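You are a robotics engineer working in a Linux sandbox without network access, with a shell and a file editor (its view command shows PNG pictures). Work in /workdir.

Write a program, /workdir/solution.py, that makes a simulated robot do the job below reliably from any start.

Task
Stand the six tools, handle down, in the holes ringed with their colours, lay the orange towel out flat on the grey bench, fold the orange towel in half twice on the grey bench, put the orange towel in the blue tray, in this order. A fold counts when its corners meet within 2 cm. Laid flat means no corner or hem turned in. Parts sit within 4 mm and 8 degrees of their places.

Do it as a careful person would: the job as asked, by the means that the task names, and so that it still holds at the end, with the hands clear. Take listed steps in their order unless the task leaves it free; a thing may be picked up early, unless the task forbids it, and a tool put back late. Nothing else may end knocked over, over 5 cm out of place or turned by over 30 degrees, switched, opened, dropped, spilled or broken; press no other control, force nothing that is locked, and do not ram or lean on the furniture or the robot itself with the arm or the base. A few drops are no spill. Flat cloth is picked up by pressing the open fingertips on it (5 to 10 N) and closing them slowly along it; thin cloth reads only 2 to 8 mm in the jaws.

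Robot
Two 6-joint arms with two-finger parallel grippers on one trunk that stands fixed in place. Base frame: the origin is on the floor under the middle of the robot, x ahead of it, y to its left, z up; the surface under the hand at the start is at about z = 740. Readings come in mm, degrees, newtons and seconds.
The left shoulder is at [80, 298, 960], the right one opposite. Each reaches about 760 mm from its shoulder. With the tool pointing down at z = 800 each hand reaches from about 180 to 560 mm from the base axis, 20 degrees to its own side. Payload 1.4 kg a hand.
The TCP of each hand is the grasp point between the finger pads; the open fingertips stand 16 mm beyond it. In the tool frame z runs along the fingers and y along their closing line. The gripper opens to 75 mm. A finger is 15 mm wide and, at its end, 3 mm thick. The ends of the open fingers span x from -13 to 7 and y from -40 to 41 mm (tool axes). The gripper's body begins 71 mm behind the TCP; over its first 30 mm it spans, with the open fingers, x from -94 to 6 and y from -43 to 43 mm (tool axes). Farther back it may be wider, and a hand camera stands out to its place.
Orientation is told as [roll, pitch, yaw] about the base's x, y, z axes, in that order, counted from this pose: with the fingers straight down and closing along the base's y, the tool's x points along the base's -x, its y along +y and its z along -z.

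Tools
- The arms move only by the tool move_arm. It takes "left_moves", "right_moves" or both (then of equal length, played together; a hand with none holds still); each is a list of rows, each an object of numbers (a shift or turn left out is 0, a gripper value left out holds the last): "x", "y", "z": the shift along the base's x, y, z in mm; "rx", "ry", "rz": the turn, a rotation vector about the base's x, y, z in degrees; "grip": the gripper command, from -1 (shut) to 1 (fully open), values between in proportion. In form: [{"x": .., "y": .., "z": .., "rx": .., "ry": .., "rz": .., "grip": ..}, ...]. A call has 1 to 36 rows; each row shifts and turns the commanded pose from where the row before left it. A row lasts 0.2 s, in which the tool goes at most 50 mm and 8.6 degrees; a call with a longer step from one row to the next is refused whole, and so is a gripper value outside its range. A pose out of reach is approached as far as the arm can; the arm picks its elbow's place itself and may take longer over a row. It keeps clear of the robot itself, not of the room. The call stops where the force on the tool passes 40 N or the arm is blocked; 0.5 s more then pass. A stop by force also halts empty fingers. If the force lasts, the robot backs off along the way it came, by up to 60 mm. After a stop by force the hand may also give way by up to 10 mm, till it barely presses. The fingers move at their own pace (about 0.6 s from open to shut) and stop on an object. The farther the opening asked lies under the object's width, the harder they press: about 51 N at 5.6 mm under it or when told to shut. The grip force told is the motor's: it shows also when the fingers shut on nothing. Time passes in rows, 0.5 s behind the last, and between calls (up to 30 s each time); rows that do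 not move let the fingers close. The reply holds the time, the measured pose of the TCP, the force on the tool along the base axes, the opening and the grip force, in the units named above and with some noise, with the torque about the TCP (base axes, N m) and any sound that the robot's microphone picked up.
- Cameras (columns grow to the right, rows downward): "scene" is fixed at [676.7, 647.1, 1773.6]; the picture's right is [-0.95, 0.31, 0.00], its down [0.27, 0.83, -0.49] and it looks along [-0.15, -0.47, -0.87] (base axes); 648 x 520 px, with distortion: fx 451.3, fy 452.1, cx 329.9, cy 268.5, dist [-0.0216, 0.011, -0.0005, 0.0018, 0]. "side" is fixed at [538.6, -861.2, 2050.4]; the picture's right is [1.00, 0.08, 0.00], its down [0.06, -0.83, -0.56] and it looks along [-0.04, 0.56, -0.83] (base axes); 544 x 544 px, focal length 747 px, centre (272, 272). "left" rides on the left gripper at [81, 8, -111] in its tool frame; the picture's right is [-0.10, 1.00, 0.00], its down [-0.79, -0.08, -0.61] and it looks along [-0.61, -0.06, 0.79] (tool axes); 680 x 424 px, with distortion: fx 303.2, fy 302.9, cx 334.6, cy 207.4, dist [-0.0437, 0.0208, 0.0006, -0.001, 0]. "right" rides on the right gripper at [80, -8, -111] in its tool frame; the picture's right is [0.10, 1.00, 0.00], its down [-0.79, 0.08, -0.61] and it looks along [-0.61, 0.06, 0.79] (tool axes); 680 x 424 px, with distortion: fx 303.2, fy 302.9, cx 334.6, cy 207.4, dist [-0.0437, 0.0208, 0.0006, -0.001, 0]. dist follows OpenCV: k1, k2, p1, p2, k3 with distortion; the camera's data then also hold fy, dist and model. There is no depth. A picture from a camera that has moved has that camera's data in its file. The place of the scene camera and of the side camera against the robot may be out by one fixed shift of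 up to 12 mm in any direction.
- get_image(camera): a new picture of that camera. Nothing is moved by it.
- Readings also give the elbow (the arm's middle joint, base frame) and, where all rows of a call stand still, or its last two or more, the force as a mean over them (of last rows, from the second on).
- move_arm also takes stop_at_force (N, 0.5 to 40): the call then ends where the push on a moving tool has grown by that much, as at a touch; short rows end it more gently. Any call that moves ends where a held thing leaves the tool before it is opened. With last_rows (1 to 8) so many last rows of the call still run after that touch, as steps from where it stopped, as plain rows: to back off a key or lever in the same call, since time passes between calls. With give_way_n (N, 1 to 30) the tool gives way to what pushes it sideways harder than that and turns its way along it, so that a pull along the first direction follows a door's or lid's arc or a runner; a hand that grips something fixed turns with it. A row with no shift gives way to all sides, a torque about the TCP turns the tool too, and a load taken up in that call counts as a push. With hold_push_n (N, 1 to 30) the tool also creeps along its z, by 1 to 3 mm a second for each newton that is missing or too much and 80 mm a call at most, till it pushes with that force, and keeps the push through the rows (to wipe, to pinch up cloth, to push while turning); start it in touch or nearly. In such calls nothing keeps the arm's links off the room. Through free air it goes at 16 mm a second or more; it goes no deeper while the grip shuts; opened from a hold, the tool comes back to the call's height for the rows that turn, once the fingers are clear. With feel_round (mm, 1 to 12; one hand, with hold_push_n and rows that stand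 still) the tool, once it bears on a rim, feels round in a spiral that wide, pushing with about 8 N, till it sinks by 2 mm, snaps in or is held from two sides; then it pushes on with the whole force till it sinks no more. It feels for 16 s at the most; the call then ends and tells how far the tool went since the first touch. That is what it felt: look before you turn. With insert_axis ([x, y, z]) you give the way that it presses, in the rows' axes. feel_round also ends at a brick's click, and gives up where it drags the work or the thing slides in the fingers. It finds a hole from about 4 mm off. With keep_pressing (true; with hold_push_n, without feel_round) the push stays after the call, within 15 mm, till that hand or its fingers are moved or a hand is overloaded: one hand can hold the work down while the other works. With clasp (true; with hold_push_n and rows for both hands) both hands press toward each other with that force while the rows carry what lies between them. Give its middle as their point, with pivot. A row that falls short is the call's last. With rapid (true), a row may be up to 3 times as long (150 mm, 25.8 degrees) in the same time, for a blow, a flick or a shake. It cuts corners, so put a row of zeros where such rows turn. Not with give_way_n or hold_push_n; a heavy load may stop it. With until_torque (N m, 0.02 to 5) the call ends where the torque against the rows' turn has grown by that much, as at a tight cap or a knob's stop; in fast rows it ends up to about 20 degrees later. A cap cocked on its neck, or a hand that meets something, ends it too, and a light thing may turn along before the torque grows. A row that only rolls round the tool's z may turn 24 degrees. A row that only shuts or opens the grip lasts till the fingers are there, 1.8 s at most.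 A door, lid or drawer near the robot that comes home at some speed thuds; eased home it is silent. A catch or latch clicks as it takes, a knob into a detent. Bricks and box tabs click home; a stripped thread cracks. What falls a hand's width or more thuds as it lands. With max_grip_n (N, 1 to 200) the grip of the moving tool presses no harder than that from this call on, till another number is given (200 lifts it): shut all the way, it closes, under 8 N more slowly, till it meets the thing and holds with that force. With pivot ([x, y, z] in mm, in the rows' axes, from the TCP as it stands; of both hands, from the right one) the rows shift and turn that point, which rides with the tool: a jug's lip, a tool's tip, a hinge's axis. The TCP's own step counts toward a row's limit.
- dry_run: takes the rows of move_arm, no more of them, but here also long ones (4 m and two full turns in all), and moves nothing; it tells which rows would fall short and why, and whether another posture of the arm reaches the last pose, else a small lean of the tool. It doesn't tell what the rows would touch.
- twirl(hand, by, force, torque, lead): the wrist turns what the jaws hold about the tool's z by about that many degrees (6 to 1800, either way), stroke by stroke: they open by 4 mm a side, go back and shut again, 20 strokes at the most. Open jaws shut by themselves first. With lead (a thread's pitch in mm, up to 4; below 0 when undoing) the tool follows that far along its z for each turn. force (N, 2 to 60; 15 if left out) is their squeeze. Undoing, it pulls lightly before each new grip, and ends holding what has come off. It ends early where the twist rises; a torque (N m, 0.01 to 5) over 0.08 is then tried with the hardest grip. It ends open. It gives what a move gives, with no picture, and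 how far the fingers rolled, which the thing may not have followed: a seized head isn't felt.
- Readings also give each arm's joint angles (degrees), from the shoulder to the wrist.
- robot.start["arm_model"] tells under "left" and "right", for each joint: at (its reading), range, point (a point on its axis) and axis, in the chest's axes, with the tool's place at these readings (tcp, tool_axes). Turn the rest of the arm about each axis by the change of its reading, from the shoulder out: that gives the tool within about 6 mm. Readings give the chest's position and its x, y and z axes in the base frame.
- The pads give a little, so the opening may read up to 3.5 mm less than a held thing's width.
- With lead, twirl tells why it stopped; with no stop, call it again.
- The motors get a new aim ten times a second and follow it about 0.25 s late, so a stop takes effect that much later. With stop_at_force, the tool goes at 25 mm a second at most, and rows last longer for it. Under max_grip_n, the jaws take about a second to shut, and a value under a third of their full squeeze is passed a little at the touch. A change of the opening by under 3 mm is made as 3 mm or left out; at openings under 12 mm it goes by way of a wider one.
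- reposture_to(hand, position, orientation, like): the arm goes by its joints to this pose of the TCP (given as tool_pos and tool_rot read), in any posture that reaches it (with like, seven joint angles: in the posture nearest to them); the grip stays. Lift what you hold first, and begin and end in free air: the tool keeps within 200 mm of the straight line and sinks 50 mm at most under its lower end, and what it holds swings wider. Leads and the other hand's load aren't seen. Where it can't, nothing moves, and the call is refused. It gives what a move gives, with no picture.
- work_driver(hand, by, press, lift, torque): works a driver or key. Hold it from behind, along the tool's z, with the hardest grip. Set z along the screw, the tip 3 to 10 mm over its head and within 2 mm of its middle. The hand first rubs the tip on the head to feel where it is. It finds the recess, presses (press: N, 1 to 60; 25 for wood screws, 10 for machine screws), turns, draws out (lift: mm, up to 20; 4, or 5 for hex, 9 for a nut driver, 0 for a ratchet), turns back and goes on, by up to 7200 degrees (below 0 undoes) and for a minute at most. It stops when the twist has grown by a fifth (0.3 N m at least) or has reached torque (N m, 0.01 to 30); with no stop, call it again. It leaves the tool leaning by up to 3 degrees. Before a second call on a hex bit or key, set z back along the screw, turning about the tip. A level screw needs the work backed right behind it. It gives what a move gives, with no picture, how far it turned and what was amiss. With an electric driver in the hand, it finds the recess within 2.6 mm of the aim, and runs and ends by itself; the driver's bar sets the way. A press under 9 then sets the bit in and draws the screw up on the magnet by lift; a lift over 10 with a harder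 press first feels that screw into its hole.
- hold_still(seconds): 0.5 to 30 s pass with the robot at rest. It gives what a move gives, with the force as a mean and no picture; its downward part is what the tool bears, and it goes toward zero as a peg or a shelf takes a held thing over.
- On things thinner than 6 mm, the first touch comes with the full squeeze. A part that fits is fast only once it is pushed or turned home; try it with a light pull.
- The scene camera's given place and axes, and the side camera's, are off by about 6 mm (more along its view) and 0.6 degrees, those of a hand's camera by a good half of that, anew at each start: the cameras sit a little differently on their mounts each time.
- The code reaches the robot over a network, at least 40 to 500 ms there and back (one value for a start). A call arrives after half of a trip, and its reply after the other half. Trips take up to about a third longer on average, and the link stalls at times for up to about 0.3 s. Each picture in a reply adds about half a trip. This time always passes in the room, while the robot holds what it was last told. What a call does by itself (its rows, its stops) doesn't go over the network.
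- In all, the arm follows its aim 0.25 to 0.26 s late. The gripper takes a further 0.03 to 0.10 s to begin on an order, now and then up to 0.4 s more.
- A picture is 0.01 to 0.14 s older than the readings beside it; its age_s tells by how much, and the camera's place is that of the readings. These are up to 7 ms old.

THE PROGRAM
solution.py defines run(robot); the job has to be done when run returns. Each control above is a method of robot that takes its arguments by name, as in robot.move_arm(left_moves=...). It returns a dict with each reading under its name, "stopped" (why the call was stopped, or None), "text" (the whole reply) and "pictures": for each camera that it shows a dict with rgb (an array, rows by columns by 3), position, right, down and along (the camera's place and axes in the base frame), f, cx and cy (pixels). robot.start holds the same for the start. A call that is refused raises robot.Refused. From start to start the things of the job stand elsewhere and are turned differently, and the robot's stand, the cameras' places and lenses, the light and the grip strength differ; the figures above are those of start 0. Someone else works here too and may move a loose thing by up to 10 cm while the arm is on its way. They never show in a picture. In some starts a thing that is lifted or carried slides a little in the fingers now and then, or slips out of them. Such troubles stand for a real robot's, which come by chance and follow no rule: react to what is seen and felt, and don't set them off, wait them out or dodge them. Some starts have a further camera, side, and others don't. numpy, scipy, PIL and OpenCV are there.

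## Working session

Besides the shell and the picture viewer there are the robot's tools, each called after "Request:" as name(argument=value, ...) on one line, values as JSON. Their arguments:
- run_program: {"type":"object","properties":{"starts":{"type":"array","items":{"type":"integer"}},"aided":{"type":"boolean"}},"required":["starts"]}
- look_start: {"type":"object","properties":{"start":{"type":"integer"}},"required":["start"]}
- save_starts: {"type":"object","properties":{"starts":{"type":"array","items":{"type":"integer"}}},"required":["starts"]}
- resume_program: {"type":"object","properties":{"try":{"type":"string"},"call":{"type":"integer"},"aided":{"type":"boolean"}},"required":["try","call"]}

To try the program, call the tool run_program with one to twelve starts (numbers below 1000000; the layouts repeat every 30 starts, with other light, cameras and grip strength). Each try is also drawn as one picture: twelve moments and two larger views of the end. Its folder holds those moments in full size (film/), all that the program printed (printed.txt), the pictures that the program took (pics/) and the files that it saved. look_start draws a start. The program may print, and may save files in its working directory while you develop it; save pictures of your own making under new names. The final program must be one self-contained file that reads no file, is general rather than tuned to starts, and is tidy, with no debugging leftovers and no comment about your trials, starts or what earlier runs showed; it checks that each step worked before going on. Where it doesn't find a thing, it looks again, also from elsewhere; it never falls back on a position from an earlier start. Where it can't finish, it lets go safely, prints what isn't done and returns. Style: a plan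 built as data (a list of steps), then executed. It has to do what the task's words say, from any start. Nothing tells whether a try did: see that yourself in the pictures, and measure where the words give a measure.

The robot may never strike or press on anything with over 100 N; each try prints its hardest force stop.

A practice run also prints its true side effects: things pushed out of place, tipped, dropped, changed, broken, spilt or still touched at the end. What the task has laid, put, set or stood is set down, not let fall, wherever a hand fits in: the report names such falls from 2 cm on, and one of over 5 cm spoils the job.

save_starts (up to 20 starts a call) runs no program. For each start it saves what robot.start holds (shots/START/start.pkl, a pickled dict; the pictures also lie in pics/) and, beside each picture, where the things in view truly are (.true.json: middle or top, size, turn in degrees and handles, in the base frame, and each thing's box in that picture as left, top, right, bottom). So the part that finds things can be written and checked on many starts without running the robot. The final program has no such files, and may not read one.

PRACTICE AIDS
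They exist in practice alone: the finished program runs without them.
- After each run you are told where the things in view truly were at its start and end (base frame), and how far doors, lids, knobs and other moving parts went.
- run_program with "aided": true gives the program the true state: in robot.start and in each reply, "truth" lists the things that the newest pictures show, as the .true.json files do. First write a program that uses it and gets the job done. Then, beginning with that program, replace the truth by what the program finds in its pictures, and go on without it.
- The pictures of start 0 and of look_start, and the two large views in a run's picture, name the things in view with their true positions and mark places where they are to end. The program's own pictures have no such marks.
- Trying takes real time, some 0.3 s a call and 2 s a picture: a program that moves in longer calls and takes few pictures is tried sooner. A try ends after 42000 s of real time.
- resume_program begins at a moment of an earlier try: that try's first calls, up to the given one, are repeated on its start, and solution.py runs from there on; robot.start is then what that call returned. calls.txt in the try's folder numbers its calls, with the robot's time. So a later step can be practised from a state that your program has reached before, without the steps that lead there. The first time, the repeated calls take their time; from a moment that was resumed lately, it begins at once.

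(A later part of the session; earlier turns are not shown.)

```bash
cd /workdir/dev; cat src/60_tools.py; cat devlib.py
```

```text
# ---------------------------------------------------------------- standing the tools
# A handle is given as (end, axis): the middle of its free end, and the direction from there to the head.

GRASP_LEAN, GRASP_OPENING, LET_GO_OPENING = 22.0, 34.0, 26.0
# A handle that meets the near rim slides in as the wrist yields, one on the far rim jams: so aim a little short.
HOLE_AIM = np.array([-0.6, 0.0, 0.0])


def handle_in(frame, handle):
    return frame[0] + frame[1] @ handle[0], frame[1] @ handle[1]


def handle_scores(views, colour, ends, axes, first=2.0):
    """For each of many handles, how well the views show its colour on it, from first on, and none around it: 1 at best."""
    s = np.arange(first, HANDLE_LENGTH - 1, 3.0)
    total = count = 0
    for view in views:
        mask = cv2.GaussianBlur(colour_mask(view, colour).astype(np.float32), (0, 0), 0.8)
        side = unit(np.cross(axes, ends - view.pose[0]))[:, None]

        def amount(image, stations, offsets):
            return sum(sample(image, view.project(ends[:, None] + stations[:, None] * axes[:, None] + o * side)).sum(1) for o in offsets) / len(offsets)

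        shown = amount(view.free, s, (-3.5, 0, 3.5))
        beyond = np.array([-3.0, -6, -9, HANDLE_LENGTH + 4, HANDLE_LENGTH + 8])[0 if first < 5 else 3:]
        total = total + 1.5 * amount(mask, s, (-3.5, 0, 3.5)) - 0.5 * shown - amount(mask, s, (-10, 10)) - amount(mask, beyond, (0,))
        count = count + shown
    return total / max(count.max(), 8)


def fit_handle(views, colour, handle, frame, spread, with_end=True):
    """Fits a handle to the edges in the views; spread tells its freedom in the frame's axes. Also tells the share of edges that agree."""
    middle = handle[0] + HANDLE_LENGTH / 2 * handle[1]

    def trial(x):
        axis = turn(frame @ x[3:]) @ handle[1]
        return middle + frame @ x[:3] - HANDLE_LENGTH / 2 * axis, axis

    def edges_in(view, x):
        outline = Outline()
        outline.handle(*trial(x), view.pose[0], colour, 20, with_end)
        return outline.arrays()

    x = np.zeros(6)
    for reach in (7, 4, 3, 2):
        matches = [match_edges(view, view.pose, edges_in(view, x), reach, reach > 2) for view in views]

        def misfit(y):
            across = np.concatenate([((view.project(edges_in(view, y)[0][found]) - uv) * normal).sum(1)
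                                     for view, (uv, normal, found) in zip(views, matches)]) / max(reach / 5, 0.5)
            return np.concatenate([np.sign(across) * np.sqrt(np.log1p(across ** 2)), y / spread])

        solved = least_squares(misfit, x, method='lm', max_nfev=60)
        x = solved.x
    in_view = sum(view.sees(edges_in(view, x)[0]).sum() for view in views)
    return trial(x), (abs(solved.fun[:-6]) < 1.3).sum() / max(in_view, 20)


def lying_handle(views, colour, middle, yaw):
    """The handle that lies near this middle and heading, from two views or more, with its score."""
    rng = np.random.default_rng(0)
    mean, spread = np.array([*middle, yaw, 0.0]), np.array([9, 9, 12, 6, 7.0])
    for _ in range(6):
        x = mean + spread * rng.standard_normal((1200, 5))
        axes = np.column_stack([np.cos(np.radians(x[:, 3])), np.sin(np.radians(x[:, 3])), np.tan(np.radians(x[:, 4]))])
        axes = unit(axes)
        scores = handle_scores(views, colour, x[:, :3] - HANDLE_LENGTH / 2 * axes, axes)
        elite = x[np.argsort(scores)[-40:]]
        mean, spread = elite.mean(0), 1.3 * elite.std(0) + 0.2
    k = scores.argmax()
    middle, axis = x[k, :3], axes[k]

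    def head_shows(way):
        line = middle + np.outer(np.arange(4.0, 32, 2) + HANDLE_LENGTH / 2, way)
        side = 17 * unit(np.cross(way, UP))
        shown = [sample(v.lab, v.project(np.array([line - side / 6, line, line + side / 6, line - side, line + side]))) for v in views]
        return np.mean([length(s[:3, None] - s[None, 3:]).min(1).mean() for s in shown])

    axis = max((axis, -axis), key=head_shows)
    return fit_handle(views, colour, (middle - HANDLE_LENGTH / 2 * axis, axis), np.eye(3), np.full(6, 3.0))[0], scores[k]


def find_fixtures(scene):
    """Looks for the stand and the board anew; returns the views."""
    rig, board, stand = scene.rig, scene.board, scene.stand
    withdraw(rig)
    views = [rig.look(name) for name in rig.fixed]
    found = set()
    for fixture, shift, swerve in ((stand, 0, 20), (board, 0, -20), (stand, -90, 40), (stand, 90, -30)):
        if fixture not in found:
            view = look_at(rig, rig.left, fixture.to_base(fixture.middle + [0, shift, 0]), 360, swerve)
            if view:
                views.append(view)
                if stand.anchor(view, [level_pose(*search_stand(view, stand.rings))]):
                    found.add(stand)
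                if board.anchor(view, [stand.pose, level_pose(*search_board(view)[:2])]):
                    found.add(board)
    if stand not in found:
        raise Failure('the stand is not in view')
    return views


def find_tool(scene, colour, views):
    """Finds a tool that is not where it was, first roughly by the given views and then from close by."""
    rig, board = scene.rig, scene.board
    board.lying.pop(colour, None)
    plan = Plan((120, -200), (860, 560), 4.0)
    for further in ((), ((350, 50), (600, 50), (350, 430), (600, 430))):
        views = views + [view for xy in further for view in [look_at(rig, rig.left, at_height(xy, BENCH), 400)] if view]
        marks = [[(s, 0, 0) for s in np.linspace(-48, 48, 13)]]
        layers = {z: standing_out(plan, views, [colour], z, 1.0) for z in (7, 19, 31, 43)}
        for _ in range(3):
            (score, xy, yaw), z = max(((best_match(plan, [layer], marks, range(0, 180, 8)), z) for z, layer in layers.items()), key=lambda b: b[0][0])
            middle = at_height(xy, BENCH + z)
            close = [view for swerve in (-40, 40) for view in [look_at(rig, rig.left, middle, 270, swerve)] if view]
            if len(close) == 2:
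                handle, score = lying_handle(close, colour, middle, yaw)
                LOG('  candidate', middle, yaw, score, handle[0], handle[1] * 57.3)
                if score > 0.5:
                    board.lying[colour] = handle_in(undo(board.pose), handle)
                    return
            for layer in layers.values():
                layer[length(plan.xy - xy) < 40] = 0
    raise Failure('it is nowhere to be seen')


def plan_grasp(scene, colour, handle, stations):
    """The hand's pose that takes this handle with most room and reach, with the camera toward the handle's end; or None."""
    end, axis = handle
    level = along(heading(axis))
    points = np.vstack([gripper_points(GRASP_OPENING), gripper_points(2 * HANDLE_RADIUS)])
    best = (-4.0, None)
    for roll in (0, -8, 8, -16, 16, -24, 24, -34, 34):
        tilt = swing_onto(level, axis) @ turn(roll * level)
        R = tilt @ hand_axes(heading(axis), -GRASP_LEAN)
        for station in stations:
            for height in (4, 7, 10, 12):
                pose = end + station * axis + height * tilt @ UP, R
                reach = min(scene.rig.left.slack(raised(pose, up)) for up in (0, 60))
                if reach > 2:
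                    room = scene.clearance(pose[0] + points @ R.T, but=colour)
                    merit = min(room, 3.5) + 0.2 * min(reach, 10) - 0.03 * abs(roll) - 0.3 * height + 0.06 * (station - stations[0])
                    best = max(best, (merit, pose, room, reach, roll, station, height), key=lambda b: b[0])
    LOG('  grasp', best[0], *best[2:])
    return best[1]


def holds_tool(arm):
    return 7 < arm.width < 16


def take_tool(scene, colour):
    """Picks up a lying tool; returns its handle in the hand's frame."""
    rig, board, arm = scene.rig, scene.board, scene.rig.left
    end, axis = handle = handle_in(board.pose, board.lying[colour])
    grasp = (plan_grasp(scene, colour, handle, (50, 56, 62, 68))
             or plan_grasp(scene, colour, (end + HANDLE_LENGTH * axis, -axis), (48, 54, 60)))
    if grasp is None:
        raise Failure('the hand cannot get at it')
    held = handle_in(undo(grasp), handle)
    hover = raised(grasp, 55)
    above = at_height(hover[0], max(hover[0][2] + 40, min(arm.pose[0][2], BENCH + 170))), hover[1]
    rig.move({arm: [above], rig.right: [rest_pose(rig.right)]}, straight=False, openings={arm: GRASP_OPENING}, rest=0)
    rig.move({arm: [hover]}, rest=3)
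    view = rig.look('left')
    if abs(board.lying[colour][0] - board.in_notch(colour)[0]).max() < 8:
        handle = handle_in(board.anchor(view) or board.pose, board.lying[colour])
    seen, share = fit_handle([view], colour, handle, rz(heading(axis)), np.array([8, 3, 0.5, 0.3, 0.3, 2.0]))
    score = handle_scores([view], colour, seen[0][None], seen[1][None])[0]
    LOG('  lying', seen[0] - handle[0], seen[1] * 57.3, share, score)
    if share < 0.6 or score < 0.35:
        raise Failure('it has moved')
    R = swing_onto(axis, seen[1]) @ grasp[1]
    grasp = seen[0] - R @ held[0], R
    rig.move({arm: [raised(grasp, 25)]}, speed=90, rest=2)
    rig.settle({arm: raised(grasp, 25)}, 2.0, weights=(1, 1, 0.4))
    rig.move({arm: [grasp]}, speed=50, rest=2)
    LOG('  settled', rig.settle({arm: grasp}, 1.3), arm.pose[0] - grasp[0])
    rig.grip([arm], [24, 16, 0], rest=2)
    end, axis = handle_in(undo(arm.pose), seen)
    del board.lying[colour]
    rig.move({arm: [raised(grasp, 25)]}, speed=60, rest=0)
    if not holds_tool(arm):
        raise Failure('it is not in the fingers')
    return end * [1, 0, 1], unit(axis * [1, 0, 1])


def lay_tool_back(scene, colour, held):
    """Lays the held tool into its notch and lets go."""
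    rig, board, arm = scene.rig, scene.board, scene.rig.left
    end, axis = handle_in(board.pose, board.in_notch(colour))
    R = hand_axes(heading(axis) + (180 if held[1][0] > 0 else 0), -GRASP_LEAN)
    R = swing_onto(R @ held[1], axis) @ R
    R = max((turn(roll * axis) @ R for roll in (0, -12, 12, -24, 24)), key=lambda R: min(arm.slack((end - R @ held[0], R)), 8))
    goal = end + 2 * UP - R @ held[0], R
    rig.move({arm: [raised(arm.pose, max(BENCH + 150 - arm.pose[0][2], 0)), raised(goal, 110)]}, straight=False, rest=0)
    for height in (25, 0):
        rig.move({arm: [raised(goal, height)]}, speed=70, rest=2)
        rig.settle({arm: raised(goal, height)}, 2.0, tries=2)
    rig.grip([arm], [18, GRASP_OPENING], rest=2)
    rig.move({arm: [raised(goal, 70)]})
    board.lying[colour] = board.in_notch(colour)


def watching_pose(scene, colour):
    """Where the right hand sees a hole from the side, past the tools that stand."""
    stand, arm = scene.stand, scene.rig.right
    target, R = stand.to_base(stand.hole(colour) + 20 * UP), hand_axes(stand.yaw + 58, 50)
    poses = [(target - distance * R @ unit([-0.43, 0, 0.9]) - R @ arm.mount()[0], R) for distance in range(300, 520, 20)]
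    return next((pose for pose in poses if arm.slack(pose) > 5), rest_pose(arm))


def upright_pose(held, end):
    """The hand's pose, in the stand's frame, that holds the tool upright with its handle's end at this place."""
    R = hand_axes(0, 90 - GRASP_LEAN)
    R = swing_onto(R @ held[1], UP) @ R
    return end - R @ held[0], R


def measure_held(scene, colour, held):
    """Looks at the held tool with both hands; returns its handle in the hand's frame, and the stand's frame if the left hand saw it."""
    rig, stand, arm = scene.rig, scene.stand, scene.rig.left
    views = [rig.look('right'), rig.look('left')]
    if not holds_tool(arm):
        raise Failure('it has slipped out of the fingers')
    DUMP('held', ([copy.deepcopy(v) for v in views], stand, held, colour, arm))
    aside = stand.anchor(views[0])
    if aside is None:
        raise Failure('the stand has moved')
    frame = stand.anchor(views[1])
    views[0].pose = chain(frame or aside, chain(undo(aside), views[0].pose))
    parts = [arm.pose[0] + part @ arm.pose[1].T for part in gripper_parts(arm.width + 2)]
    ring = stand.to_base([stand.hole(colour) + (RING_RADIUS + 1) * along(a) for a in range(0, 360, 30)])
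    views[0].hide(parts + [ring])
    views[1].hide([np.vstack(parts[3:6] + parts[8:11]), ring])
    slips = np.array([(angle, slide) for angle in range(-30, 31, 2) for slide in range(-30, 31, 2)])
    ends, axes = np.array([handle_in((arm.pose[0], arm.pose[1] @ ry(a)), (held[0] + s * held[1], held[1])) for a, s in slips]).transpose(1, 0, 2)
    scores = handle_scores(views, colour, ends, axes) - 0.002 * abs(slips).sum(1)
    k = scores.argmax()
    seen, share = fit_handle(views, colour, (ends[k], axes[k]), arm.pose[1], np.array([3, 1.5, 3, 1.5, 4, 1.5]))
    found = handle_in(undo(arm.pose), seen)
    over = handle_in(undo(frame or aside), seen)
    LOG('  measured', scores[k], share, found[0], found[1] * 57.3, 'over hole', over[0] - stand.hole(colour), over[1] * 57.3, frame is None)
    if scores[k] < 0.25:
        raise Failure('it does not sit in the fingers as it should')
    return found, frame


def aim_at_hole(scene, colour, held):
    """Looks and corrects until the handle's end is just over its hole."""
    rig, stand, arm = scene.rig, scene.stand, scene.rig.left
    aim = stand.hole(colour) + HOLE_AIM
    for attempt in range(7):
        held, seen = measure_held(scene, colour, held)
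        frame = seen or stand.pose
        end, axis = handle_in(undo(frame), handle_in(arm.pose, held))
        miss = end - aim
        near = length(axis[:2]) < 0.04 and miss[2] < 12
        if seen and near and abs(miss[0]) < 1.8 + 0.1 * attempt and abs(miss[1]) < 1.0 + 0.1 * attempt:
            break
        goal = chain(frame, upright_pose(held, aim + 6 * UP))
        fine = near and length(miss[:2]) < 5
        if not fine:
            rig.move({arm: [raised(goal, max(miss[2] - 14, 0)), goal]}, speed=50, rest=2)
        rig.settle({arm: goal}, 0.7 if fine else 1.0, held[0], (1, 1, 0.4), swing=not fine)
    return held, frame


def lower_into_hole(scene, colour, held, frame):
    """Lowers the handle to the bottom of the hole, as far as the hand has room; tells whether it went in."""
    rig, arm = scene.rig, scene.rig.left
    aim, above = scene.stand.hole(colour) + HOLE_AIM, arm.pose

    def miss():
        return handle_in(undo(frame), handle_in(arm.pose, held))[0] - aim

    def pose_at(ahead, depth):
        return above[0] + frame[1] @ [ahead - first[0], 0, -depth - first[2]], above[1]

    first = miss()
    for ahead, depth in ((0, 8), (-3, 9), (0, 13)):
        rig.move({arm: [pose_at(ahead, depth)]}, speed=25, rest=2)
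        LOG('  down', depth, miss(), arm.force)
        if miss()[2] < -5.5:
            break
    else:
        rig.move({arm: [raised(above, 3)]}, speed=40, rest=2)
        return False
    points = gripper_points(LET_GO_OPENING) @ above[1].T
    deepest = next((d for d in np.arange(HOLE_DEPTH - 1, 18, -1) if scene.clearance(pose_at(0, d)[0] + points) > 2.5), 18)
    for depth in (17, deepest):
        rig.move({arm: [pose_at(0.4, depth)]}, speed=25, rest=2)
    LOG('  down', depth, miss(), arm.force)
    return miss()[2] < -12


def put_in_hole(scene, colour, held):
    """Turns the held tool upright, sets it down in its hole, and backs away."""
    rig, stand, arm = scene.rig, scene.stand, scene.rig.left
    hole, watch = stand.hole(colour), watching_pose(scene, colour)
    rig.move({arm: [raised(arm.pose, max(BENCH + 115 - arm.pose[0][2], 0))] + [stand.placed(upright_pose(held, hole + way)) for way in ([-65, 0, 50], 25 * UP)],
              rig.right: [rig.right.pose, pose_between(rig.right.pose, watch, 0.6), watch]}, speed=120, rest=3)
    for _ in range(4):
        held, frame = aim_at_hole(scene, colour, held)
        if lower_into_hole(scene, colour, held, frame):
            break
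    else:
        raise Failure('it does not go into its hole')
    rig.grip([arm], [17, LET_GO_OPENING], rest=2)
    (p, R), back = arm.pose, -along(stand.yaw)
    rig.move({arm: [(p + 35 * back + 16 * UP, R), (p + 70 * back + 70 * UP, R)]}, speed=70, rest=1)


def stands_in_hole(scene, colour, view):
    frame = scene.stand.anchor(view)
    if frame is None:
        return False
    end, axis = handle_in(frame, scene.stand.in_hole(colour))
    axes = unit(axis + [(x, y, 0) for x in (-0.03, 0, 0.03) for y in (-0.03, 0, 0.03)])
    score = handle_scores([view], colour, np.tile(end, (len(axes), 1)), axes, HOLE_DEPTH + 4).max()
    LOG('  STANDS', colour, score, [(o['tilt'], o['foot_top_z'][0]) for n, o in _STATE['truth'].items() if n.startswith(colour + ' ') and 'tray' not in n])
    return score > 0.5


def stand_tool(scene, colour):
    """Stands one tool in its hole, looking for things anew whenever they are not as expected."""
    rig, arm = scene.rig, scene.rig.left
    held = trouble = None
    for attempt in range(6):
        try:
            if trouble:
                views = find_fixtures(scene)
                if held and not holds_tool(arm):
                    held = None
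                if held and attempt >= 3:
                    held = lay_tool_back(scene, colour, held)
                if not held:
                    rig.move({arm: [rest_pose(arm)], rig.right: [watching_pose(scene, colour)]}, straight=False, openings={arm: FULL_OPENING}, rest=3)
                    if stands_in_hole(scene, colour, rig.look('right')):
                        break
                    rig.move({rig.right: [rest_pose(rig.right)]}, straight=False)
                    find_tool(scene, colour, views)
            held = held or take_tool(scene, colour)
            if held[1][0] > 0:
                held = lay_tool_back(scene, colour, held)
                held = take_tool(scene, colour)
            put_in_hole(scene, colour, held)
            held = None
            if stands_in_hole(scene, colour, rig.look('right')):
                break
            raise Failure('it does not stand in its hole')
        except Failure as failure:
            trouble = failure
            LOG('TROUBLE', colour, failure)
    else:
        if held and holds_tool(arm):
            lay_tool_back(scene, colour, held)
        raise trouble
    scene.stand.filled.add(colour)


# ======== development helpers (not part of the final program)
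import copy, os, pickle, time, traceback
np.set_printoptions(precision=1, suppress=True, linewidth=220)
_STATE = dict(t=0.0, calls=0, truth={}, n=0)
def LOG(*a):
    with open('log.txt', 'a') as f:
        print('%6.1f #%d' % (_STATE['t'], _STATE['calls']), *[round(float(x), 2) if isinstance(x, (float, np.floating)) else x for x in a], file=f)
def SAVE(name, image):
    _STATE['n'] += 1
    cv2.imwrite('d%03d_%s.png' % (_STATE['n'], name), np.ascontiguousarray(image[..., ::-1]) if image.ndim == 3 else image)
def DUMP(name, thing):
    _STATE['n'] += 1
    pickle.dump(thing, open('d%03d_%s.pkl' % (_STATE['n'], name), 'wb'))
def TRUTH(name):
    return _STATE['truth'].get(name)
def ALIAS():
    import sys, types
    m = types.ModuleType('<run_path>'); m.__dict__.update(globals()); sys.modules['<run_path>'] = m
def _slim(self):
    d = dict(self.__dict__); d.pop('lab', None); d['free'] = d['free'].astype(np.uint8); return d
def _fat(self, d):
    self.__dict__.update(d); self.free = self.free.astype(np.float32); self.lab = cv2.cvtColor(self.rgb.astype(np.float32) / 255, cv2.COLOR_RGB2Lab)
View.__getstate__, View.__setstate__ = _slim, _fat
class Spy:
    def __init__(self, robot):
        ALIAS()
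        self._r = robot; self.start = robot.start; self.Refused = robot.Refused
        self._see(robot.start)
    def _see(self, r):
        _STATE['t'] = r.get('t', _STATE['t'])
        for o in r.get('truth', []):
            if 'top' in o: _STATE.setdefault('places', {})[o['name']] = o
            if 'centre' in o: _STATE['truth'][o['name']] = o
        odd = {k: v for k, v in r.items() if not any(s in k for s in ('tool_', 'ft_force', 'torque', 'gripper_', 'joint angles', 'elbow', 'chest', 'truth', 'pictures', 'text', 'arm_model', 'joints allow', 'mean force', 'taken', 'stops so far', 'stopped in')) and k != 't' and v}
        if odd: LOG('  REPLY', odd)
    def __getattr__(self, name):
        def call(**k):
            r = getattr(self._r, name)(**k)
            _STATE['calls'] += 1
            self._see(r)
            return r
        return call
def CHECKPOINT(tag, scene, *things):
    robot, scene.rig.robot = scene.rig.robot, None
    pickle.dump((scene, things), open('cp_%d.pkl' % _STATE['calls'], 'wb'))
    scene.rig.robot = robot
    LOG('checkpoint', tag)
def RESTORE(robot, path):
    scene, things = pickle.load(open(path, 'rb'))
    scene.rig.robot = robot
    if getattr(scene, 'tray', None) is None:
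        scene.tray = None
    _STATE['calls'] = int(path.split('_')[-1][:-4])
    return (scene, *things)
def TOWEL():
    o = TRUTH('orange towel')
    return np.array(o['own_corners'])
def SNAP(rig, tag, names=None):
    views = [rig.look(n) for n in (names or rig.fixed)]
    DUMP(tag, views)
    o = TRUTH('orange towel') or {}
    LOG('SNAP', _STATE['n'], tag, np.array(o.get('own_corners', [])).astype(int).tolist(), o.get('lies_open'), o.get('top_z'), {k: v for k, v in o.items() if k not in ('name', 'centre', 'corners', 'own_corners', 'lies_open', 'top_z', 'box')})
    return views
def TRUE_TRAY(scene):
    o = TRUTH('blue tray') or _STATE['places']['blue tray']
    scene.tray = Tray(level_pose(o.get('centre', o.get('top')), wrap(o['yaw'] + 90, 180)))
def P(*a): return np.array(a, float)
def two(rig, a, b, Ra, Rb):
    return {rig.left: (np.array(a, float), Ra), rig.right: (np.array(b, float), Rb)}
def go(rig, *steps, **k):
    LOG('   slack', [[round(a.slack(p)) for a, p in poses.items()] for poses in steps])
    rig.move({a: [poses[a] for poses in steps] for a in steps[0]}, **k)
def VARIANT(base, variants):
    "the variant for this try, by the number of its folder"
    import glob
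    n = max(int(os.path.basename(d)[:3]) for d in glob.glob('/workdir/runs/[0-9]*'))
    LOG('VARIANT', n, os.getcwd(), variants[(n - base) % len(variants)])
    return variants[(n - base) % len(variants)]
def CORNERS():
    o = TRUTH('orange towel') or {}
    return '| %s %s' % (str(np.array(o.get('own_corners', [])).astype(int).tolist()).replace(' ', ''), o.get('lies_open'))
VAR = {}
def REPORT():
    o = TRUTH('orange towel'); t = TRUTH('blue tray')
    if not o: return ''
    c = np.array(o['own_corners']); d = cdist(c[:, :2], c[:, :2]); order = c[:, 2].argsort()
    return 'open %s top %s pairs %s by height %s tray %s' % (o.get('lies_open'), o.get('top_z'), d[np.triu_indices(4, 1)].round(), (c[order] - c[order[0]] * [1, 1, 0]).astype(int).tolist(), t and (t['centre'], t['yaw']))
def AUTORESTORE(robot):
    import glob, re
    best = (1e9, None)
    for log in glob.glob('/workdir/runs/*/log.txt'):
        for t, n in re.findall(r'([\d.]+) #(\d+) checkpoint', open(log).read()):
            path = os.path.dirname(log) + '/cp_%s.pkl' % n
            if abs(float(t) - robot.start['t']) < 1.5 and os.path.exists(path):
                s, _ = pickle.load(open(path, 'rb'))
                d = sum(length(forward(a.side, a.q)[0] - robot.start[a.name + '_tool_pos']) for a in s.rig.arms.values()) + abs(float(t) - robot.start['t'])
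                best = min(best, (d, path))
    out = RESTORE(robot, best[1])
    LOG('restored', best)
    for a in out[0].rig.arms.values():
        a.read(robot.start)
    return out
def ORDER():
    "truth indices: A1 (lower, left), A2 (upper, left), B1 (lower, right), B2 (upper, right) of the halved towel"
    if not TRUTH('orange towel'): return
    c = TOWEL(); o = c[:, 0].argsort(); held, free = o[:2], o[2:]
    held = held[np.argsort(-c[held, 1])]; free = free[np.argsort(-c[free, 1])]
    VAR['order'] = [free[0], held[0], free[1], held[1]]
class _Rows(np.ndarray):
    def __str__(self): return '| ' + str(np.asarray(self).round(1).tolist()).replace(' ', '')
def STACK():
    return (TOWEL()[VAR['order']] if 'order' in VAR else np.zeros((4, 3))).view(_Rows)
```

```bash
cd /workdir; cat dev/v.py; for s in 104 105 95; do echo == $s; grep -E "slab|DONE|STEP|TROUBLE" runs/068_start$s/log.txt | cut -c1-260 | tail -22; done
```

```text
import sys,re,glob,numpy as np
run=sys.argv[1]
dirs=sorted(glob.glob(f'/workdir/runs/{run}_start*'),key=lambda d:int(d.split('start')[-1]))
if len(sys.argv)>2: dirs=[f'/workdir/runs/{run}_start{s}' for s in sys.argv[2:]]
num=lambda s:[float(x) for x in re.findall(r'-?\d+\.?\d*',s)]
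for d in dirs:
    out=[]; last=None; wp=np.zeros(2)
    for l in open(d+'/log.txt'):
        m=re.match(r'\s*([\d.]+) #(\d+)\s+(\S+)(.*)',l)
        if not m: continue
        t,n,key,rest=m.groups(); head,_,c=rest.partition('|'); c=num(c); C=np.array(c[:12]).reshape(4,3) if len(c)>=12 else None; v=num(head)
        if key=='workplace': wp=np.array(v[:2])
        if key=='tip':
            p=np.array(num(head.split('seen')[1])); dist=np.linalg.norm(C[:,:2]-p[:2],axis=1) if C is not None else np.zeros(1)
            last='%s%d:%d/f%.2f'%(head.split()[0][0].upper(),dist.argmin(),dist.min(),p[4])
        if key=='shut': out.append((last or 'pinch')+'/w'+','.join('%.1f'%w for w in v[6::7])); last=None
        if key=='trail': out.append('trail%d'%v[-1])
        if key=='stretch': out.append('S%d>%d'%(v[0],v[1]))
        if key=='flaps': out.append('flaps')
        if key in('AWAY','TOWARD') and C is not None:
            o=C[np.argsort(C[:,0])]; o=o[:2] if key=='AWAY' else o[2:]; o=o[np.argsort(-o[:,1])]
            out.append('%s%d(%d,%d w%d z%d %d%%)'%(key[0],v[0],*(o[:,0]-wp[0]),np.linalg.norm(o[0,:2]-o[1,:2]),o[:,2].max()-740,100*c[12]))
        if key=='SIDE': out.append('Y'+re.sub(r'[ .]+',' ',head.strip()))
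        if key=='UNFLAT': out.append('|'+str(re.search(r'open (\S+)',l) and re.search(r'open (\S+)',l)[1]))
        if key=='TROUBLE': out.append('!'+head.strip()[:45]+'!\n   ')
        if key=='REPLY': out.append('REPLY'+head[:70])
        if key=='wall': out.append('tray')
        if key in('NOT','DONE'): out.append('<%s #%s t%d %s>\n   '%(key,n,float(t),re.search(r'open (\S+) top (\S+)',l) and '%s %s %s'%re.search(r'open (\S+) top (\S+) pairs (.*?\])',l).groups()))
    print(d.split('start')[-1]+':',' '.join(out).replace('!\n    <','! <').rstrip())
== 104
 195.8 #93   slab [[297, 137], [282, -157], [613, -186], [610, 117]] [332. 295. 313. 304.] 0.87 lack [2.4 8.7 4.2 3. ] creased 2892.0 | [[312,139,746],[298,-154,756],[538,-184,747],[522,100,759]] 0.79
 195.8 #93   slab [[297, 137], [282, -157], [613, -186], [610, 117]] [332. 295. 313. 304.] 0.87 lack [2.4 8.7 4.2 3. ] creased 0.0 | [[312,139,746],[298,-154,756],[538,-184,747],[522,100,759]] 0.79
 252.6 #118   slab [[266, 113], [249, -176], [654, -229], [667, 67]] [408. 291. 404. 297.] 0.87 lack [4.8 8.3 8.8 1.4] creased 180.0 | [[280,113,749],[261,-169,757],[660,-224,743],[678,70,743]] 0.98
 252.6 #118   slab [[266, 113], [249, -176], [654, -229], [667, 67]] [408. 291. 404. 297.] 0.87 lack [4.8 8.3 8.8 1.4] creased 0.0 | [[280,113,749],[261,-169,757],[660,-224,743],[678,70,743]] 0.98
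 275.9 #130   slab [[255, 113], [272, -183], [662, -155], [671, 136]] [391. 297. 416. 291.] 0.93 lack [ 6.4 12.1  2.8  2.5] creased 684.0 | [[272,116,748],[286,-172,757],[667,-159,743],[682,135,743]] 0.98
 275.9 #130   slab [[255, 113], [272, -183], [662, -155], [671, 136]] [391. 297. 416. 291.] 0.93 lack [ 6.4 12.1  2.8  2.5] creased 0.0 | [[272,116,748],[286,-172,757],[667,-159,743],[682,135,743]] 0.98
 295.0 #141   slab [[239, 139], [233, -160], [648, -158], [655, 131]] [415. 300. 416. 290.] 0.94 lack [3.9 9.2 2.5 1.6] creased 28.0 | [[254,140,748],[246,-151,755],[655,-162,743],[667,130,743]] 1.0
 299.7 #146   slab [[239, 139], [233, -160], [647, -158], [655, 131]] [414. 300. 416. 290.] 0.93 lack [4.1 9.7 2.3 1.6] creased 48.0 | [[254,140,748],[246,-151,755],[655,-162,743],[667,130,743]] 1.0
 299.7 #146 DONE lay the towel flat open 1.0 top 755.0 pairs [291. 502. 413. 409. 506. 292.] by height [[0, 0, 743], [-12, -292, 743], [-413, 10, 748], [-421, -281, 755]] tray ([301.0, -385.0, 755.0], -100.0) | [[0.0,0.0,0.0],[0.0,0.0,0.0],[0.0,0.0,0.0],[0.0,0
 299.7 #146 STEP fold the towel in half
 338.8 #168   slab [[279, 139], [280, -155], [484, -158], [483, 150]] [204. 296. 204. 309.] 0.97 lack [0.4 6.5 7.9 4.3] creased 532.0 | [[496,149,745],[494,-140,749],[486,-160,743],[498,135,743]] 0.53
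 338.8 #168   slab [[279, 140], [281, -155], [484, -158], [483, 150]] [203. 296. 204. 309.] 0.96 lack [0.2 6.3 7.9 4.3] creased 532.0 | [[496,149,745],[494,-140,749],[486,-160,743],[498,135,743]] 0.53
 338.8 #168 NOT DONE fold the towel in half open 0.53 top 762.0 pairs [289. 309.  14.  22. 275. 295.] by height [[0, 0, 743], [-12, -295, 743], [-2, 14, 745], [-4, -275, 749]] tray ([301.0, -385.0, 755.0], -100.0) | [[498.0,135.0,743.0],[496.0,149.0,745.0],[48
 338.8 #168   slab [[279, 140], [280, -156], [487, -159], [485, 151]] [207. 296. 207. 311.] 0.94 lack [2.2 7.  8.3 2.2] creased 3732.0 | [[496,149,745],[494,-140,749],[486,-160,743],[498,135,743]] 0.53
 338.8 #168 STEP lay the towel flat
 343.7 #173   slab [[279, 140], [280, -156], [487, -160], [486, 150]] [207. 297. 207. 311.] 0.95 lack [0.7 6.8 8.4 2.3] creased 3404.0 | [[496,149,745],[494,-140,749],[486,-160,743],[498,135,743]] 0.53
 343.7 #173   slab [[279, 140], [280, -156], [487, -160], [486, 150]] [207. 297. 207. 311.] 0.95 lack [0.7 6.8 8.4 2.3] creased 0.0 | [[496,149,745],[494,-140,749],[486,-160,743],[498,135,743]] 0.53
 470.6 #227   slab [[316, 49], [348, -245], [638, -214], [613, 83]] [292. 296. 299. 299.] 0.81 lack [ 3.3  1.5 27.   3.6] creased 6124.0 | [[610,85,761],[630,-183,743],[355,-243,743],[329,50,743]] 0.71
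 470.6 #227   slab [[316, 49], [348, -245], [638, -214], [613, 83]] [292. 296. 299. 299.] 0.81 lack [ 3.3  1.5 27.   3.6] creased 0.0 | [[610,85,761],[630,-183,743],[355,-243,743],[329,50,743]] 0.71
 534.0 #254   slab [[247, 132], [251, -160], [665, -140], [658, 160]] [414. 293. 412. 301.] 0.92 lack [ 6.9 10.1  0.8 14.4] creased 44.0 | [[667,151,743],[673,-144,747],[270,-155,743],[261,132,743]] 1.0
 534.0 #254 TROUBLE it does not come to lie flat | [[667,151,743],[673,-144,747],[270,-155,743],[261,132,743]] 1.0
 538.7 #259 NOT DONE lay the towel flat open 1.0 top 753.0 pairs [295. 501. 406. 403. 496. 287.] by height [[0, 0, 743], [-397, -306, 743], [-406, -19, 743], [6, -295, 747]] tray ([301.0, -385.0, 755.0], -100.0) | [[261.0,132.0,743.0],[667.0,151.0,743.0],[270.
== 105
 188.2 #92   slab [[298, 163], [271, -130], [619, -158], [618, 139]] [349. 295. 321. 298.] 0.92 lack [ 6.3  7.6  4.1 13.3] creased 0.0 | [[316,162,755],[296,-131,748],[631,-158,743],[615,132,747]] 0.81
 245.1 #117   slab [[249, 136], [255, -152], [599, -195], [609, 101]] [347. 290. 363. 297.] 0.82 lack [7.5 3.8 5.8 0.6] creased 5944.0 | [[262,132,749],[275,-152,754],[614,-185,746],[621,110,743]] 0.85
 245.1 #117   slab [[249, 136], [255, -152], [599, -195], [609, 101]] [347. 290. 363. 297.] 0.82 lack [7.5 3.8 5.8 0.6] creased 0.0 | [[262,132,749],[275,-152,754],[614,-185,746],[621,110,743]] 0.85
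 265.7 #128   slab [[248, 127], [256, -163], [652, -151], [652, 151]] [396. 292. 404. 303.] 0.96 lack [ 1.2 11.4  5.9  2.6] creased 48.0 | [[261,132,750],[275,-152,754],[668,-140,746],[662,154,743]] 0.97
 265.7 #128   slab [[248, 127], [256, -163], [652, -151], [652, 151]] [396. 292. 404. 303.] 0.96 lack [ 1.2 11.4  5.9  2.6] creased 0.0 | [[261,132,750],[275,-152,754],[668,-140,746],[662,154,743]] 0.97
 283.9 #139   slab [[235, 144], [228, -149], [641, -151], [651, 140]] [414. 294. 416. 292.] 0.93 lack [ 2.2 11.7  3.1  1.7] creased 120.0 | [[251,152,749],[250,-139,754],[658,-144,746],[661,152,743]] 0.99
 288.1 #144   slab [[235, 142], [228, -149], [641, -151], [651, 141]] [414. 292. 416. 293.] 0.94 lack [ 2.6 11.9  3.4  1.6] creased 132.0 | [[251,152,749],[250,-139,754],[658,-144,746],[661,152,743]] 0.99
 288.1 #144 DONE lay the towel flat open 0.99 top 754.0 pairs [291. 503. 410. 408. 504. 296.] by height [[0, 0, 743], [-3, -296, 746], [-410, 0, 749], [-411, -291, 754]] tray ([591.0, -343.0, 755.0], -87.0) | [[0.0,0.0,0.0],[0.0,0.0,0.0],[0.0,0.0,0.0],[0.0,0.0
 288.1 #144 STEP fold the towel in half
 331.3 #170   slab [[288, 150], [271, -141], [479, -145], [490, 153]] [208. 293. 203. 299.] 1.0 lack [0.6 8.5 3.7 1.3] creased 1092.0 | [[503,158,753],[497,-130,750],[493,-143,744],[505,152,743]] 0.51
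 331.3 #170   slab [[288, 150], [272, -141], [479, -145], [490, 155]] [207. 293. 203. 301.] 1.0 lack [1.  8.2 3.7 3.2] creased 1084.0 | [[503,158,753],[497,-130,750],[493,-143,744],[505,152,743]] 0.51
 331.3 #170 NOT DONE fold the towel in half open 0.51 top 760.0 pairs [288. 301.   6.  14. 282. 295.] by height [[0, 0, 743], [-12, -295, 744], [-8, -282, 750], [-2, 6, 753]] tray ([591.0, -343.0, 755.0], -87.0) | [[505.0,152.0,743.0],[503.0,158.0,753.0],[493.
 331.3 #170   slab [[287, 149], [271, -141], [482, -148], [493, 156]] [211. 292. 206. 305.] 0.94 lack [0.1 9.2 7.9 5.9] creased 5356.0 | [[503,158,753],[497,-130,750],[493,-143,744],[505,152,743]] 0.51
 331.3 #170 STEP lay the towel flat
 336.1 #175   slab [[288, 150], [271, -141], [483, -148], [494, 157]] [211. 292. 206. 306.] 0.94 lack [0.3 9.  8.4 5.5] creased 5388.0 | [[503,158,753],[497,-130,750],[493,-143,744],[505,152,743]] 0.51
 336.1 #175   slab [[288, 150], [271, -141], [483, -148], [494, 157]] [211. 292. 206. 306.] 0.94 lack [0.3 9.  8.4 5.5] creased 0.0 | [[503,158,753],[497,-130,750],[493,-143,744],[505,152,743]] 0.51
 391.1 #197 TROUBLE the towel is not in the left hand | [[400,-13,743],[301,-219,785],[302,-111,743],[301,-56,746]] 0.2
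 409.9 #206   slab [[286, 97], [249, -61], [386, -162], [435, 5]] [170. 163. 175. 175.] 0.46 lack [86.2 19.5 12.2  9.1] creased 12364.0 | [[382,-28,743],[443,-28,743],[311,-103,743],[286,-79,750]] 0.19
 409.9 #206   slab [[286, 97], [249, -61], [386, -162], [435, 5]] [170. 163. 175. 175.] 0.46 lack [86.2 19.5 12.2  9.1] creased 0.0 | [[382,-28,743],[443,-28,743],[311,-103,743],[286,-79,750]] 0.19
 582.6 #286   slab [[430, 186], [480, -176], [700, -157], [592, 208]] [221. 366. 163. 382.] 0.33 lack [35.6  2.4 85.5 18.3] creased 18648.0 | [[647,88,748],[448,146,751],[524,-169,743],[620,-155,752]] 0.4
 582.6 #286 TROUBLE it does not come to lie flat | [[647,88,748],[448,146,751],[524,-169,743],[620,-155,752]] 0.4
 586.9 #291 NOT DONE lay the towel flat open 0.4 top 783.0 pairs [207. 285. 244. 324. 347.  97.] by height [[0, 0, 743], [123, 257, 748], [-76, 315, 751], [96, 14, 752]] tray ([591.0, -343.0, 755.0], -87.0) | [[620.0,-155.0,752.0],[647.0,88.0,748.0],[524.0,-16
== 95
 352.9 #180   slab [[242, 97], [241, -202], [656, -205], [658, 100]] [416. 300. 416. 307.] 0.82 lack [14.8 10.8  2.1 19.8] creased 136.0 | [[253,-193,743],[249,97,743],[653,101,744],[655,-193,743]] 1.0
 352.9 #180   slab [[242, 97], [241, -202], [656, -205], [658, 100]] [416. 300. 416. 307.] 0.82 lack [14.8 10.8  2.1 19.8] creased 0.0 | [[253,-193,743],[249,97,743],[653,101,744],[655,-193,743]] 1.0
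 370.0 #192   slab [[233, 95], [238, -206], [654, -205], [653, 93]] [417. 301. 420. 299.] 0.88 lack [10.9  3.6  1.7  9.8] creased 20.0 | [[244,-196,743],[238,95,743],[650,103,744],[654,-192,743]] 0.99
 374.1 #197   slab [[233, 95], [238, -206], [655, -205], [653, 93]] [417. 302. 420. 299.] 0.88 lack [11.1  4.3  1.8  9.1] creased 4.0 | [[244,-196,743],[238,95,743],[650,103,744],[654,-192,743]] 0.99
 374.1 #197 DONE lay the towel flat open 0.99 top 751.0 pairs [291. 504. 410. 412. 505. 295.] by height [[0, 0, 743], [-6, 291, 743], [410, 4, 743], [406, 299, 744]] tray ([375.0, -375.0, 755.0], -90.0) | [[0.0,0.0,0.0],[0.0,0.0,0.0],[0.0,0.0,0.0],[0.0,0.0,0.0
 374.1 #197 STEP fold the towel in half
 412.5 #221   slab [[280, 98], [286, -203], [500, -203], [481, 110]] [214. 302. 201. 315.] 0.95 lack [ 1.8  6.4 13.6  5.3] creased 0.0 | [[496,-175,760],[470,112,764],[486,104,744],[487,-191,743]] 0.52
 412.5 #221   slab [[280, 97], [286, -203], [500, -203], [481, 111]] [214. 301. 201. 316.] 0.95 lack [ 1.4  6.2 13.5  4.6] creased 0.0 | [[496,-175,760],[470,112,764],[486,104,744],[487,-191,743]] 0.52
 412.5 #221 DONE fold the towel in half open 0.52 top 764.0 pairs [288. 279.  18.  18. 303. 295.] by height [[0, 0, 743], [-1, 295, 744], [9, 16, 760], [-17, 303, 764]] tray ([375.0, -375.0, 755.0], -90.0) | [[486.0,104.0,744.0],[470.0,112.0,764.0],[487.0,-191
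 412.5 #221 STEP turn the towel lengthwise
 441.5 #235   slab [[248, 39], [237, -171], [552, -133], [529, 69]] [317. 211. 282. 205.] 0.85 lack [ 0.8 16.5 10.2  9.9] creased 0.0 | [[257,-156,755],[544,-113,764],[537,-129,744],[241,-146,743]] 0.5
 441.5 #235 NOT DONE turn the towel lengthwise open 0.5 top 764.0 pairs [290. 281.  19.  17. 305. 296.] by height [[0, 0, 743], [296, 17, 744], [16, -10, 755], [303, 33, 764]] tray ([375.0, -375.0, 755.0], -90.0) | [[537.0,-129.0,744.0],[544.0,-113.0,764.0],[2
 441.5 #235   slab [[248, 39], [237, -171], [552, -133], [529, 69]] [317. 211. 282. 205.] 0.85 lack [ 0.8 16.5 10.2  9.9] creased 0.0 | [[257,-156,755],[544,-113,764],[537,-129,744],[241,-146,743]] 0.5
 441.5 #235   slab [[249, 39], [238, -171], [552, -133], [529, 69]] [316. 211. 282. 205.] 0.85 lack [ 0.6 16.2 10.2  9.8] creased 0.0 | [[257,-156,755],[544,-113,764],[537,-129,744],[241,-146,743]] 0.5
 441.5 #235   slab [[247, 39], [236, -169], [556, -140], [532, 69]] [321. 210. 287. 211.] 0.85 lack [ 0.1 14.1 17.8  6.1] creased 2652.0 | [[257,-156,755],[544,-113,764],[537,-129,744],[241,-146,743]] 0.5
 441.5 #235 STEP lay the towel flat
 446.1 #240   slab [[247, 39], [236, -170], [556, -140], [532, 68]] [321. 211. 286. 211.] 0.86 lack [ 0.4 13.9 17.7  6.4] creased 2816.0 | [[257,-156,755],[544,-113,764],[537,-129,744],[241,-146,743]] 0.5
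 446.1 #240   slab [[247, 39], [236, -170], [556, -140], [532, 68]] [321. 211. 286. 211.] 0.86 lack [ 0.4 13.9 17.7  6.4] creased 0.0 | [[257,-156,755],[544,-113,764],[537,-129,744],[241,-146,743]] 0.5
 548.0 #286 TROUBLE the towel is not in the right hand | [[446,-22,743],[309,150,798],[352,132,747],[270,-1,750]] 0.22
 566.4 #295   slab [[291, 102], [246, -82], [423, -147], [427, 63]] [188. 190. 141. 211.] 0.54 lack [15.9 31.3 14.  17.6] creased 4476.0 | [[442,-14,743],[405,12,751],[407,86,743],[259,7,747]] 0.24
 566.4 #295 TROUBLE it does not come to lie flat | [[442,-14,743],[405,12,751],[407,86,743],[259,7,747]] 0.24
 570.5 #300 NOT DONE lay the towel flat open 0.24 top 801.0 pairs [ 45. 106. 184.  74. 146. 168.] by height [[0, 0, 743], [-35, 100, 743], [-183, 21, 747], [-37, 26, 751]] tray ([375.0, -375.0, 755.0], -90.0) | [[407.0,86.0,743.0],[405.0,12.0,751.0],[259.0,7.0
```

```bash
cd /workdir; cat dev/top.py; cat dev/pick.py; ls runs/068_start104 | head -80 | tr '\n' ' '
```

```text
exec(open('/workdir/dev/env.py').read())
# usage: top.py run tag[<prev] cam cols scale [starts...]  rectified views of all dumps with this tag (that follow a dump whose tag starts with prev)
import glob
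run,tag,cam,cols,scale=sys.argv[1:6]
prev=''
if '<' in tag: tag,prev=tag.split('<')
dirs=sorted(glob.glob(f'/workdir/runs/{run}_start*'),key=lambda d:int(d.split('start')[-1]))
if len(sys.argv)>6: dirs=[f'/workdir/runs/{run}_start{s}' for s in sys.argv[6:]]
ims=[]
lo,hi=eval(os.environ.get('BOX','(190,-270),(730,230)'))
for d in dirs:
    fs=sorted(glob.glob(d+'/d[0-9]*.pkl'))
    for k,f in enumerate(fs):
        t=os.path.basename(f)[5:-4]
        if not any(t==x or (x.endswith('*') and t.startswith(x[:-1])) for x in tag.split(',')) or (prev and not os.path.basename(fs[k-1])[5:].startswith(prev)): continue
        vs=load(f)
        plan=Plan(lo,hi,1.0)
        for v in [v for v in vs if v.name in cam.split(',') or cam=='any']:
            im=plan.lay(v,v.rgb[...,::-1].copy(),BENCH+4)
            m=plan.lay(v,v.towel.astype(np.float32),BENCH+4)>0.5
            if m.any(): im=np.clip(im*(200/np.percentile(im[m][:,2],80)),0,255).astype(np.uint8)
            if os.environ.get('TIPS'):
                for tip in towel_footprint(vs).tips():
                    p=plan.index(tip.point)[::-1].astype(int); q=plan.index(tip.point+30*along(tip.inward))[::-1].astype(int)
                    cv2.circle(im,tuple(p.tolist()),5,(0,255,0) if tip.flaw<0.22 else (0,255,255) if tip.flaw<0.4 else (0,0,255),2); cv2.line(im,tuple(p.tolist()),tuple(q.tolist()),(0,255,0),1)
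            im=np.ascontiguousarray(im[::-1,::-1])
            cv2.putText(im,'%s %s %s'%(d.split('start')[-1],os.path.basename(f)[1:-4],v.name[0]),(5,28),0,0.9,(0,255,255),2)
            ims.append(im)
a,b=eval(os.environ.get('RANGE','0,999'))
print(len(ims))
mont(ims[a:b],'/workdir/dev/m.png',int(cols),float(scale))
exec(open('/workdir/dev/env.py').read())
# usage: pick.py run tag[:k] camera cols scale [starts...]   one view per start
import glob
run,tag,cam,cols,scale=sys.argv[1:6]
k=0
if ':' in tag: tag,k=tag.split(':'); k=int(k)
dirs=sorted(glob.glob(f'/workdir/runs/{run}_start*'),key=lambda d:int(d.split('start')[-1]))
if len(sys.argv)>6: dirs=[f'/workdir/runs/{run}_start{s}' for s in sys.argv[6:]]
ims=[]
for d in dirs:
    fs=sorted(glob.glob(d+f'/d*_{tag}.pkl'))
    if not fs or k>=len(fs): continue
    vs=[v for v in load(fs[k]) if v.name in cam.split(',') or cam=='any']
    for v in vs:
        im=v.rgb[...,::-1].copy()
        if os.environ.get('TINT'):
            im[v.free==0]=(im[v.free==0]*0.6+[50,0,50]).astype(np.uint8)
            cv2.drawContours(im,cv2.findContours(v.towel.astype(np.uint8),cv2.RETR_LIST,1)[0],-1,(0,255,0),1)
        if v.name in SIDES: im=cv2.rotate(im,cv2.ROTATE_180)
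        elif os.environ.get('CROP'):
            c=v.project(np.array([[450,-50,760.]]))[0].astype(int); r=int(os.environ['CROP'])
            im=cv2.resize(im[max(c[1]-r,0):c[1]+r,max(c[0]-r,0):c[0]+r],(420,420),interpolation=cv2.INTER_CUBIC)
        im=np.ascontiguousarray(im)
        cv2.putText(im,d.split('start')[-1],(5,28),0,1,(0,255,255),2)
        ims.append(im)
mont(ims,'/workdir/dev/m.png',int(cols),float(scale))
calls.txt cp_146.pkl cp_29.pkl d001_over.pkl d002_tip.pkl d003_trail.pkl d004_tip.pkl d005_tips.pkl d006_tip.pkl d007_over.pkl d008_tip.pkl d009_tip.pkl d010_over.pkl d011_over.pkl d012_over.pkl d013_after.pkl d014_hover.pkl d015_hover.pkl d016_apex.pkl d017_apex.pkl d018_near.pkl d019_after.pkl d020_over.pkl d021_trail.pkl d022_tip.pkl d023_tips.pkl d024_tip.pkl d025_over.pkl d026_tip.pkl d027_tip.pkl d028_over.pkl d029_after.pkl film film.png log.txt pics printed.txt solution.py 
```

```bash
cd /workdir; BOX='(210,-230),(700,200)' python3 dev/top.py 068 after left,right 4 0.9 104 105 95
```

```text
20
```

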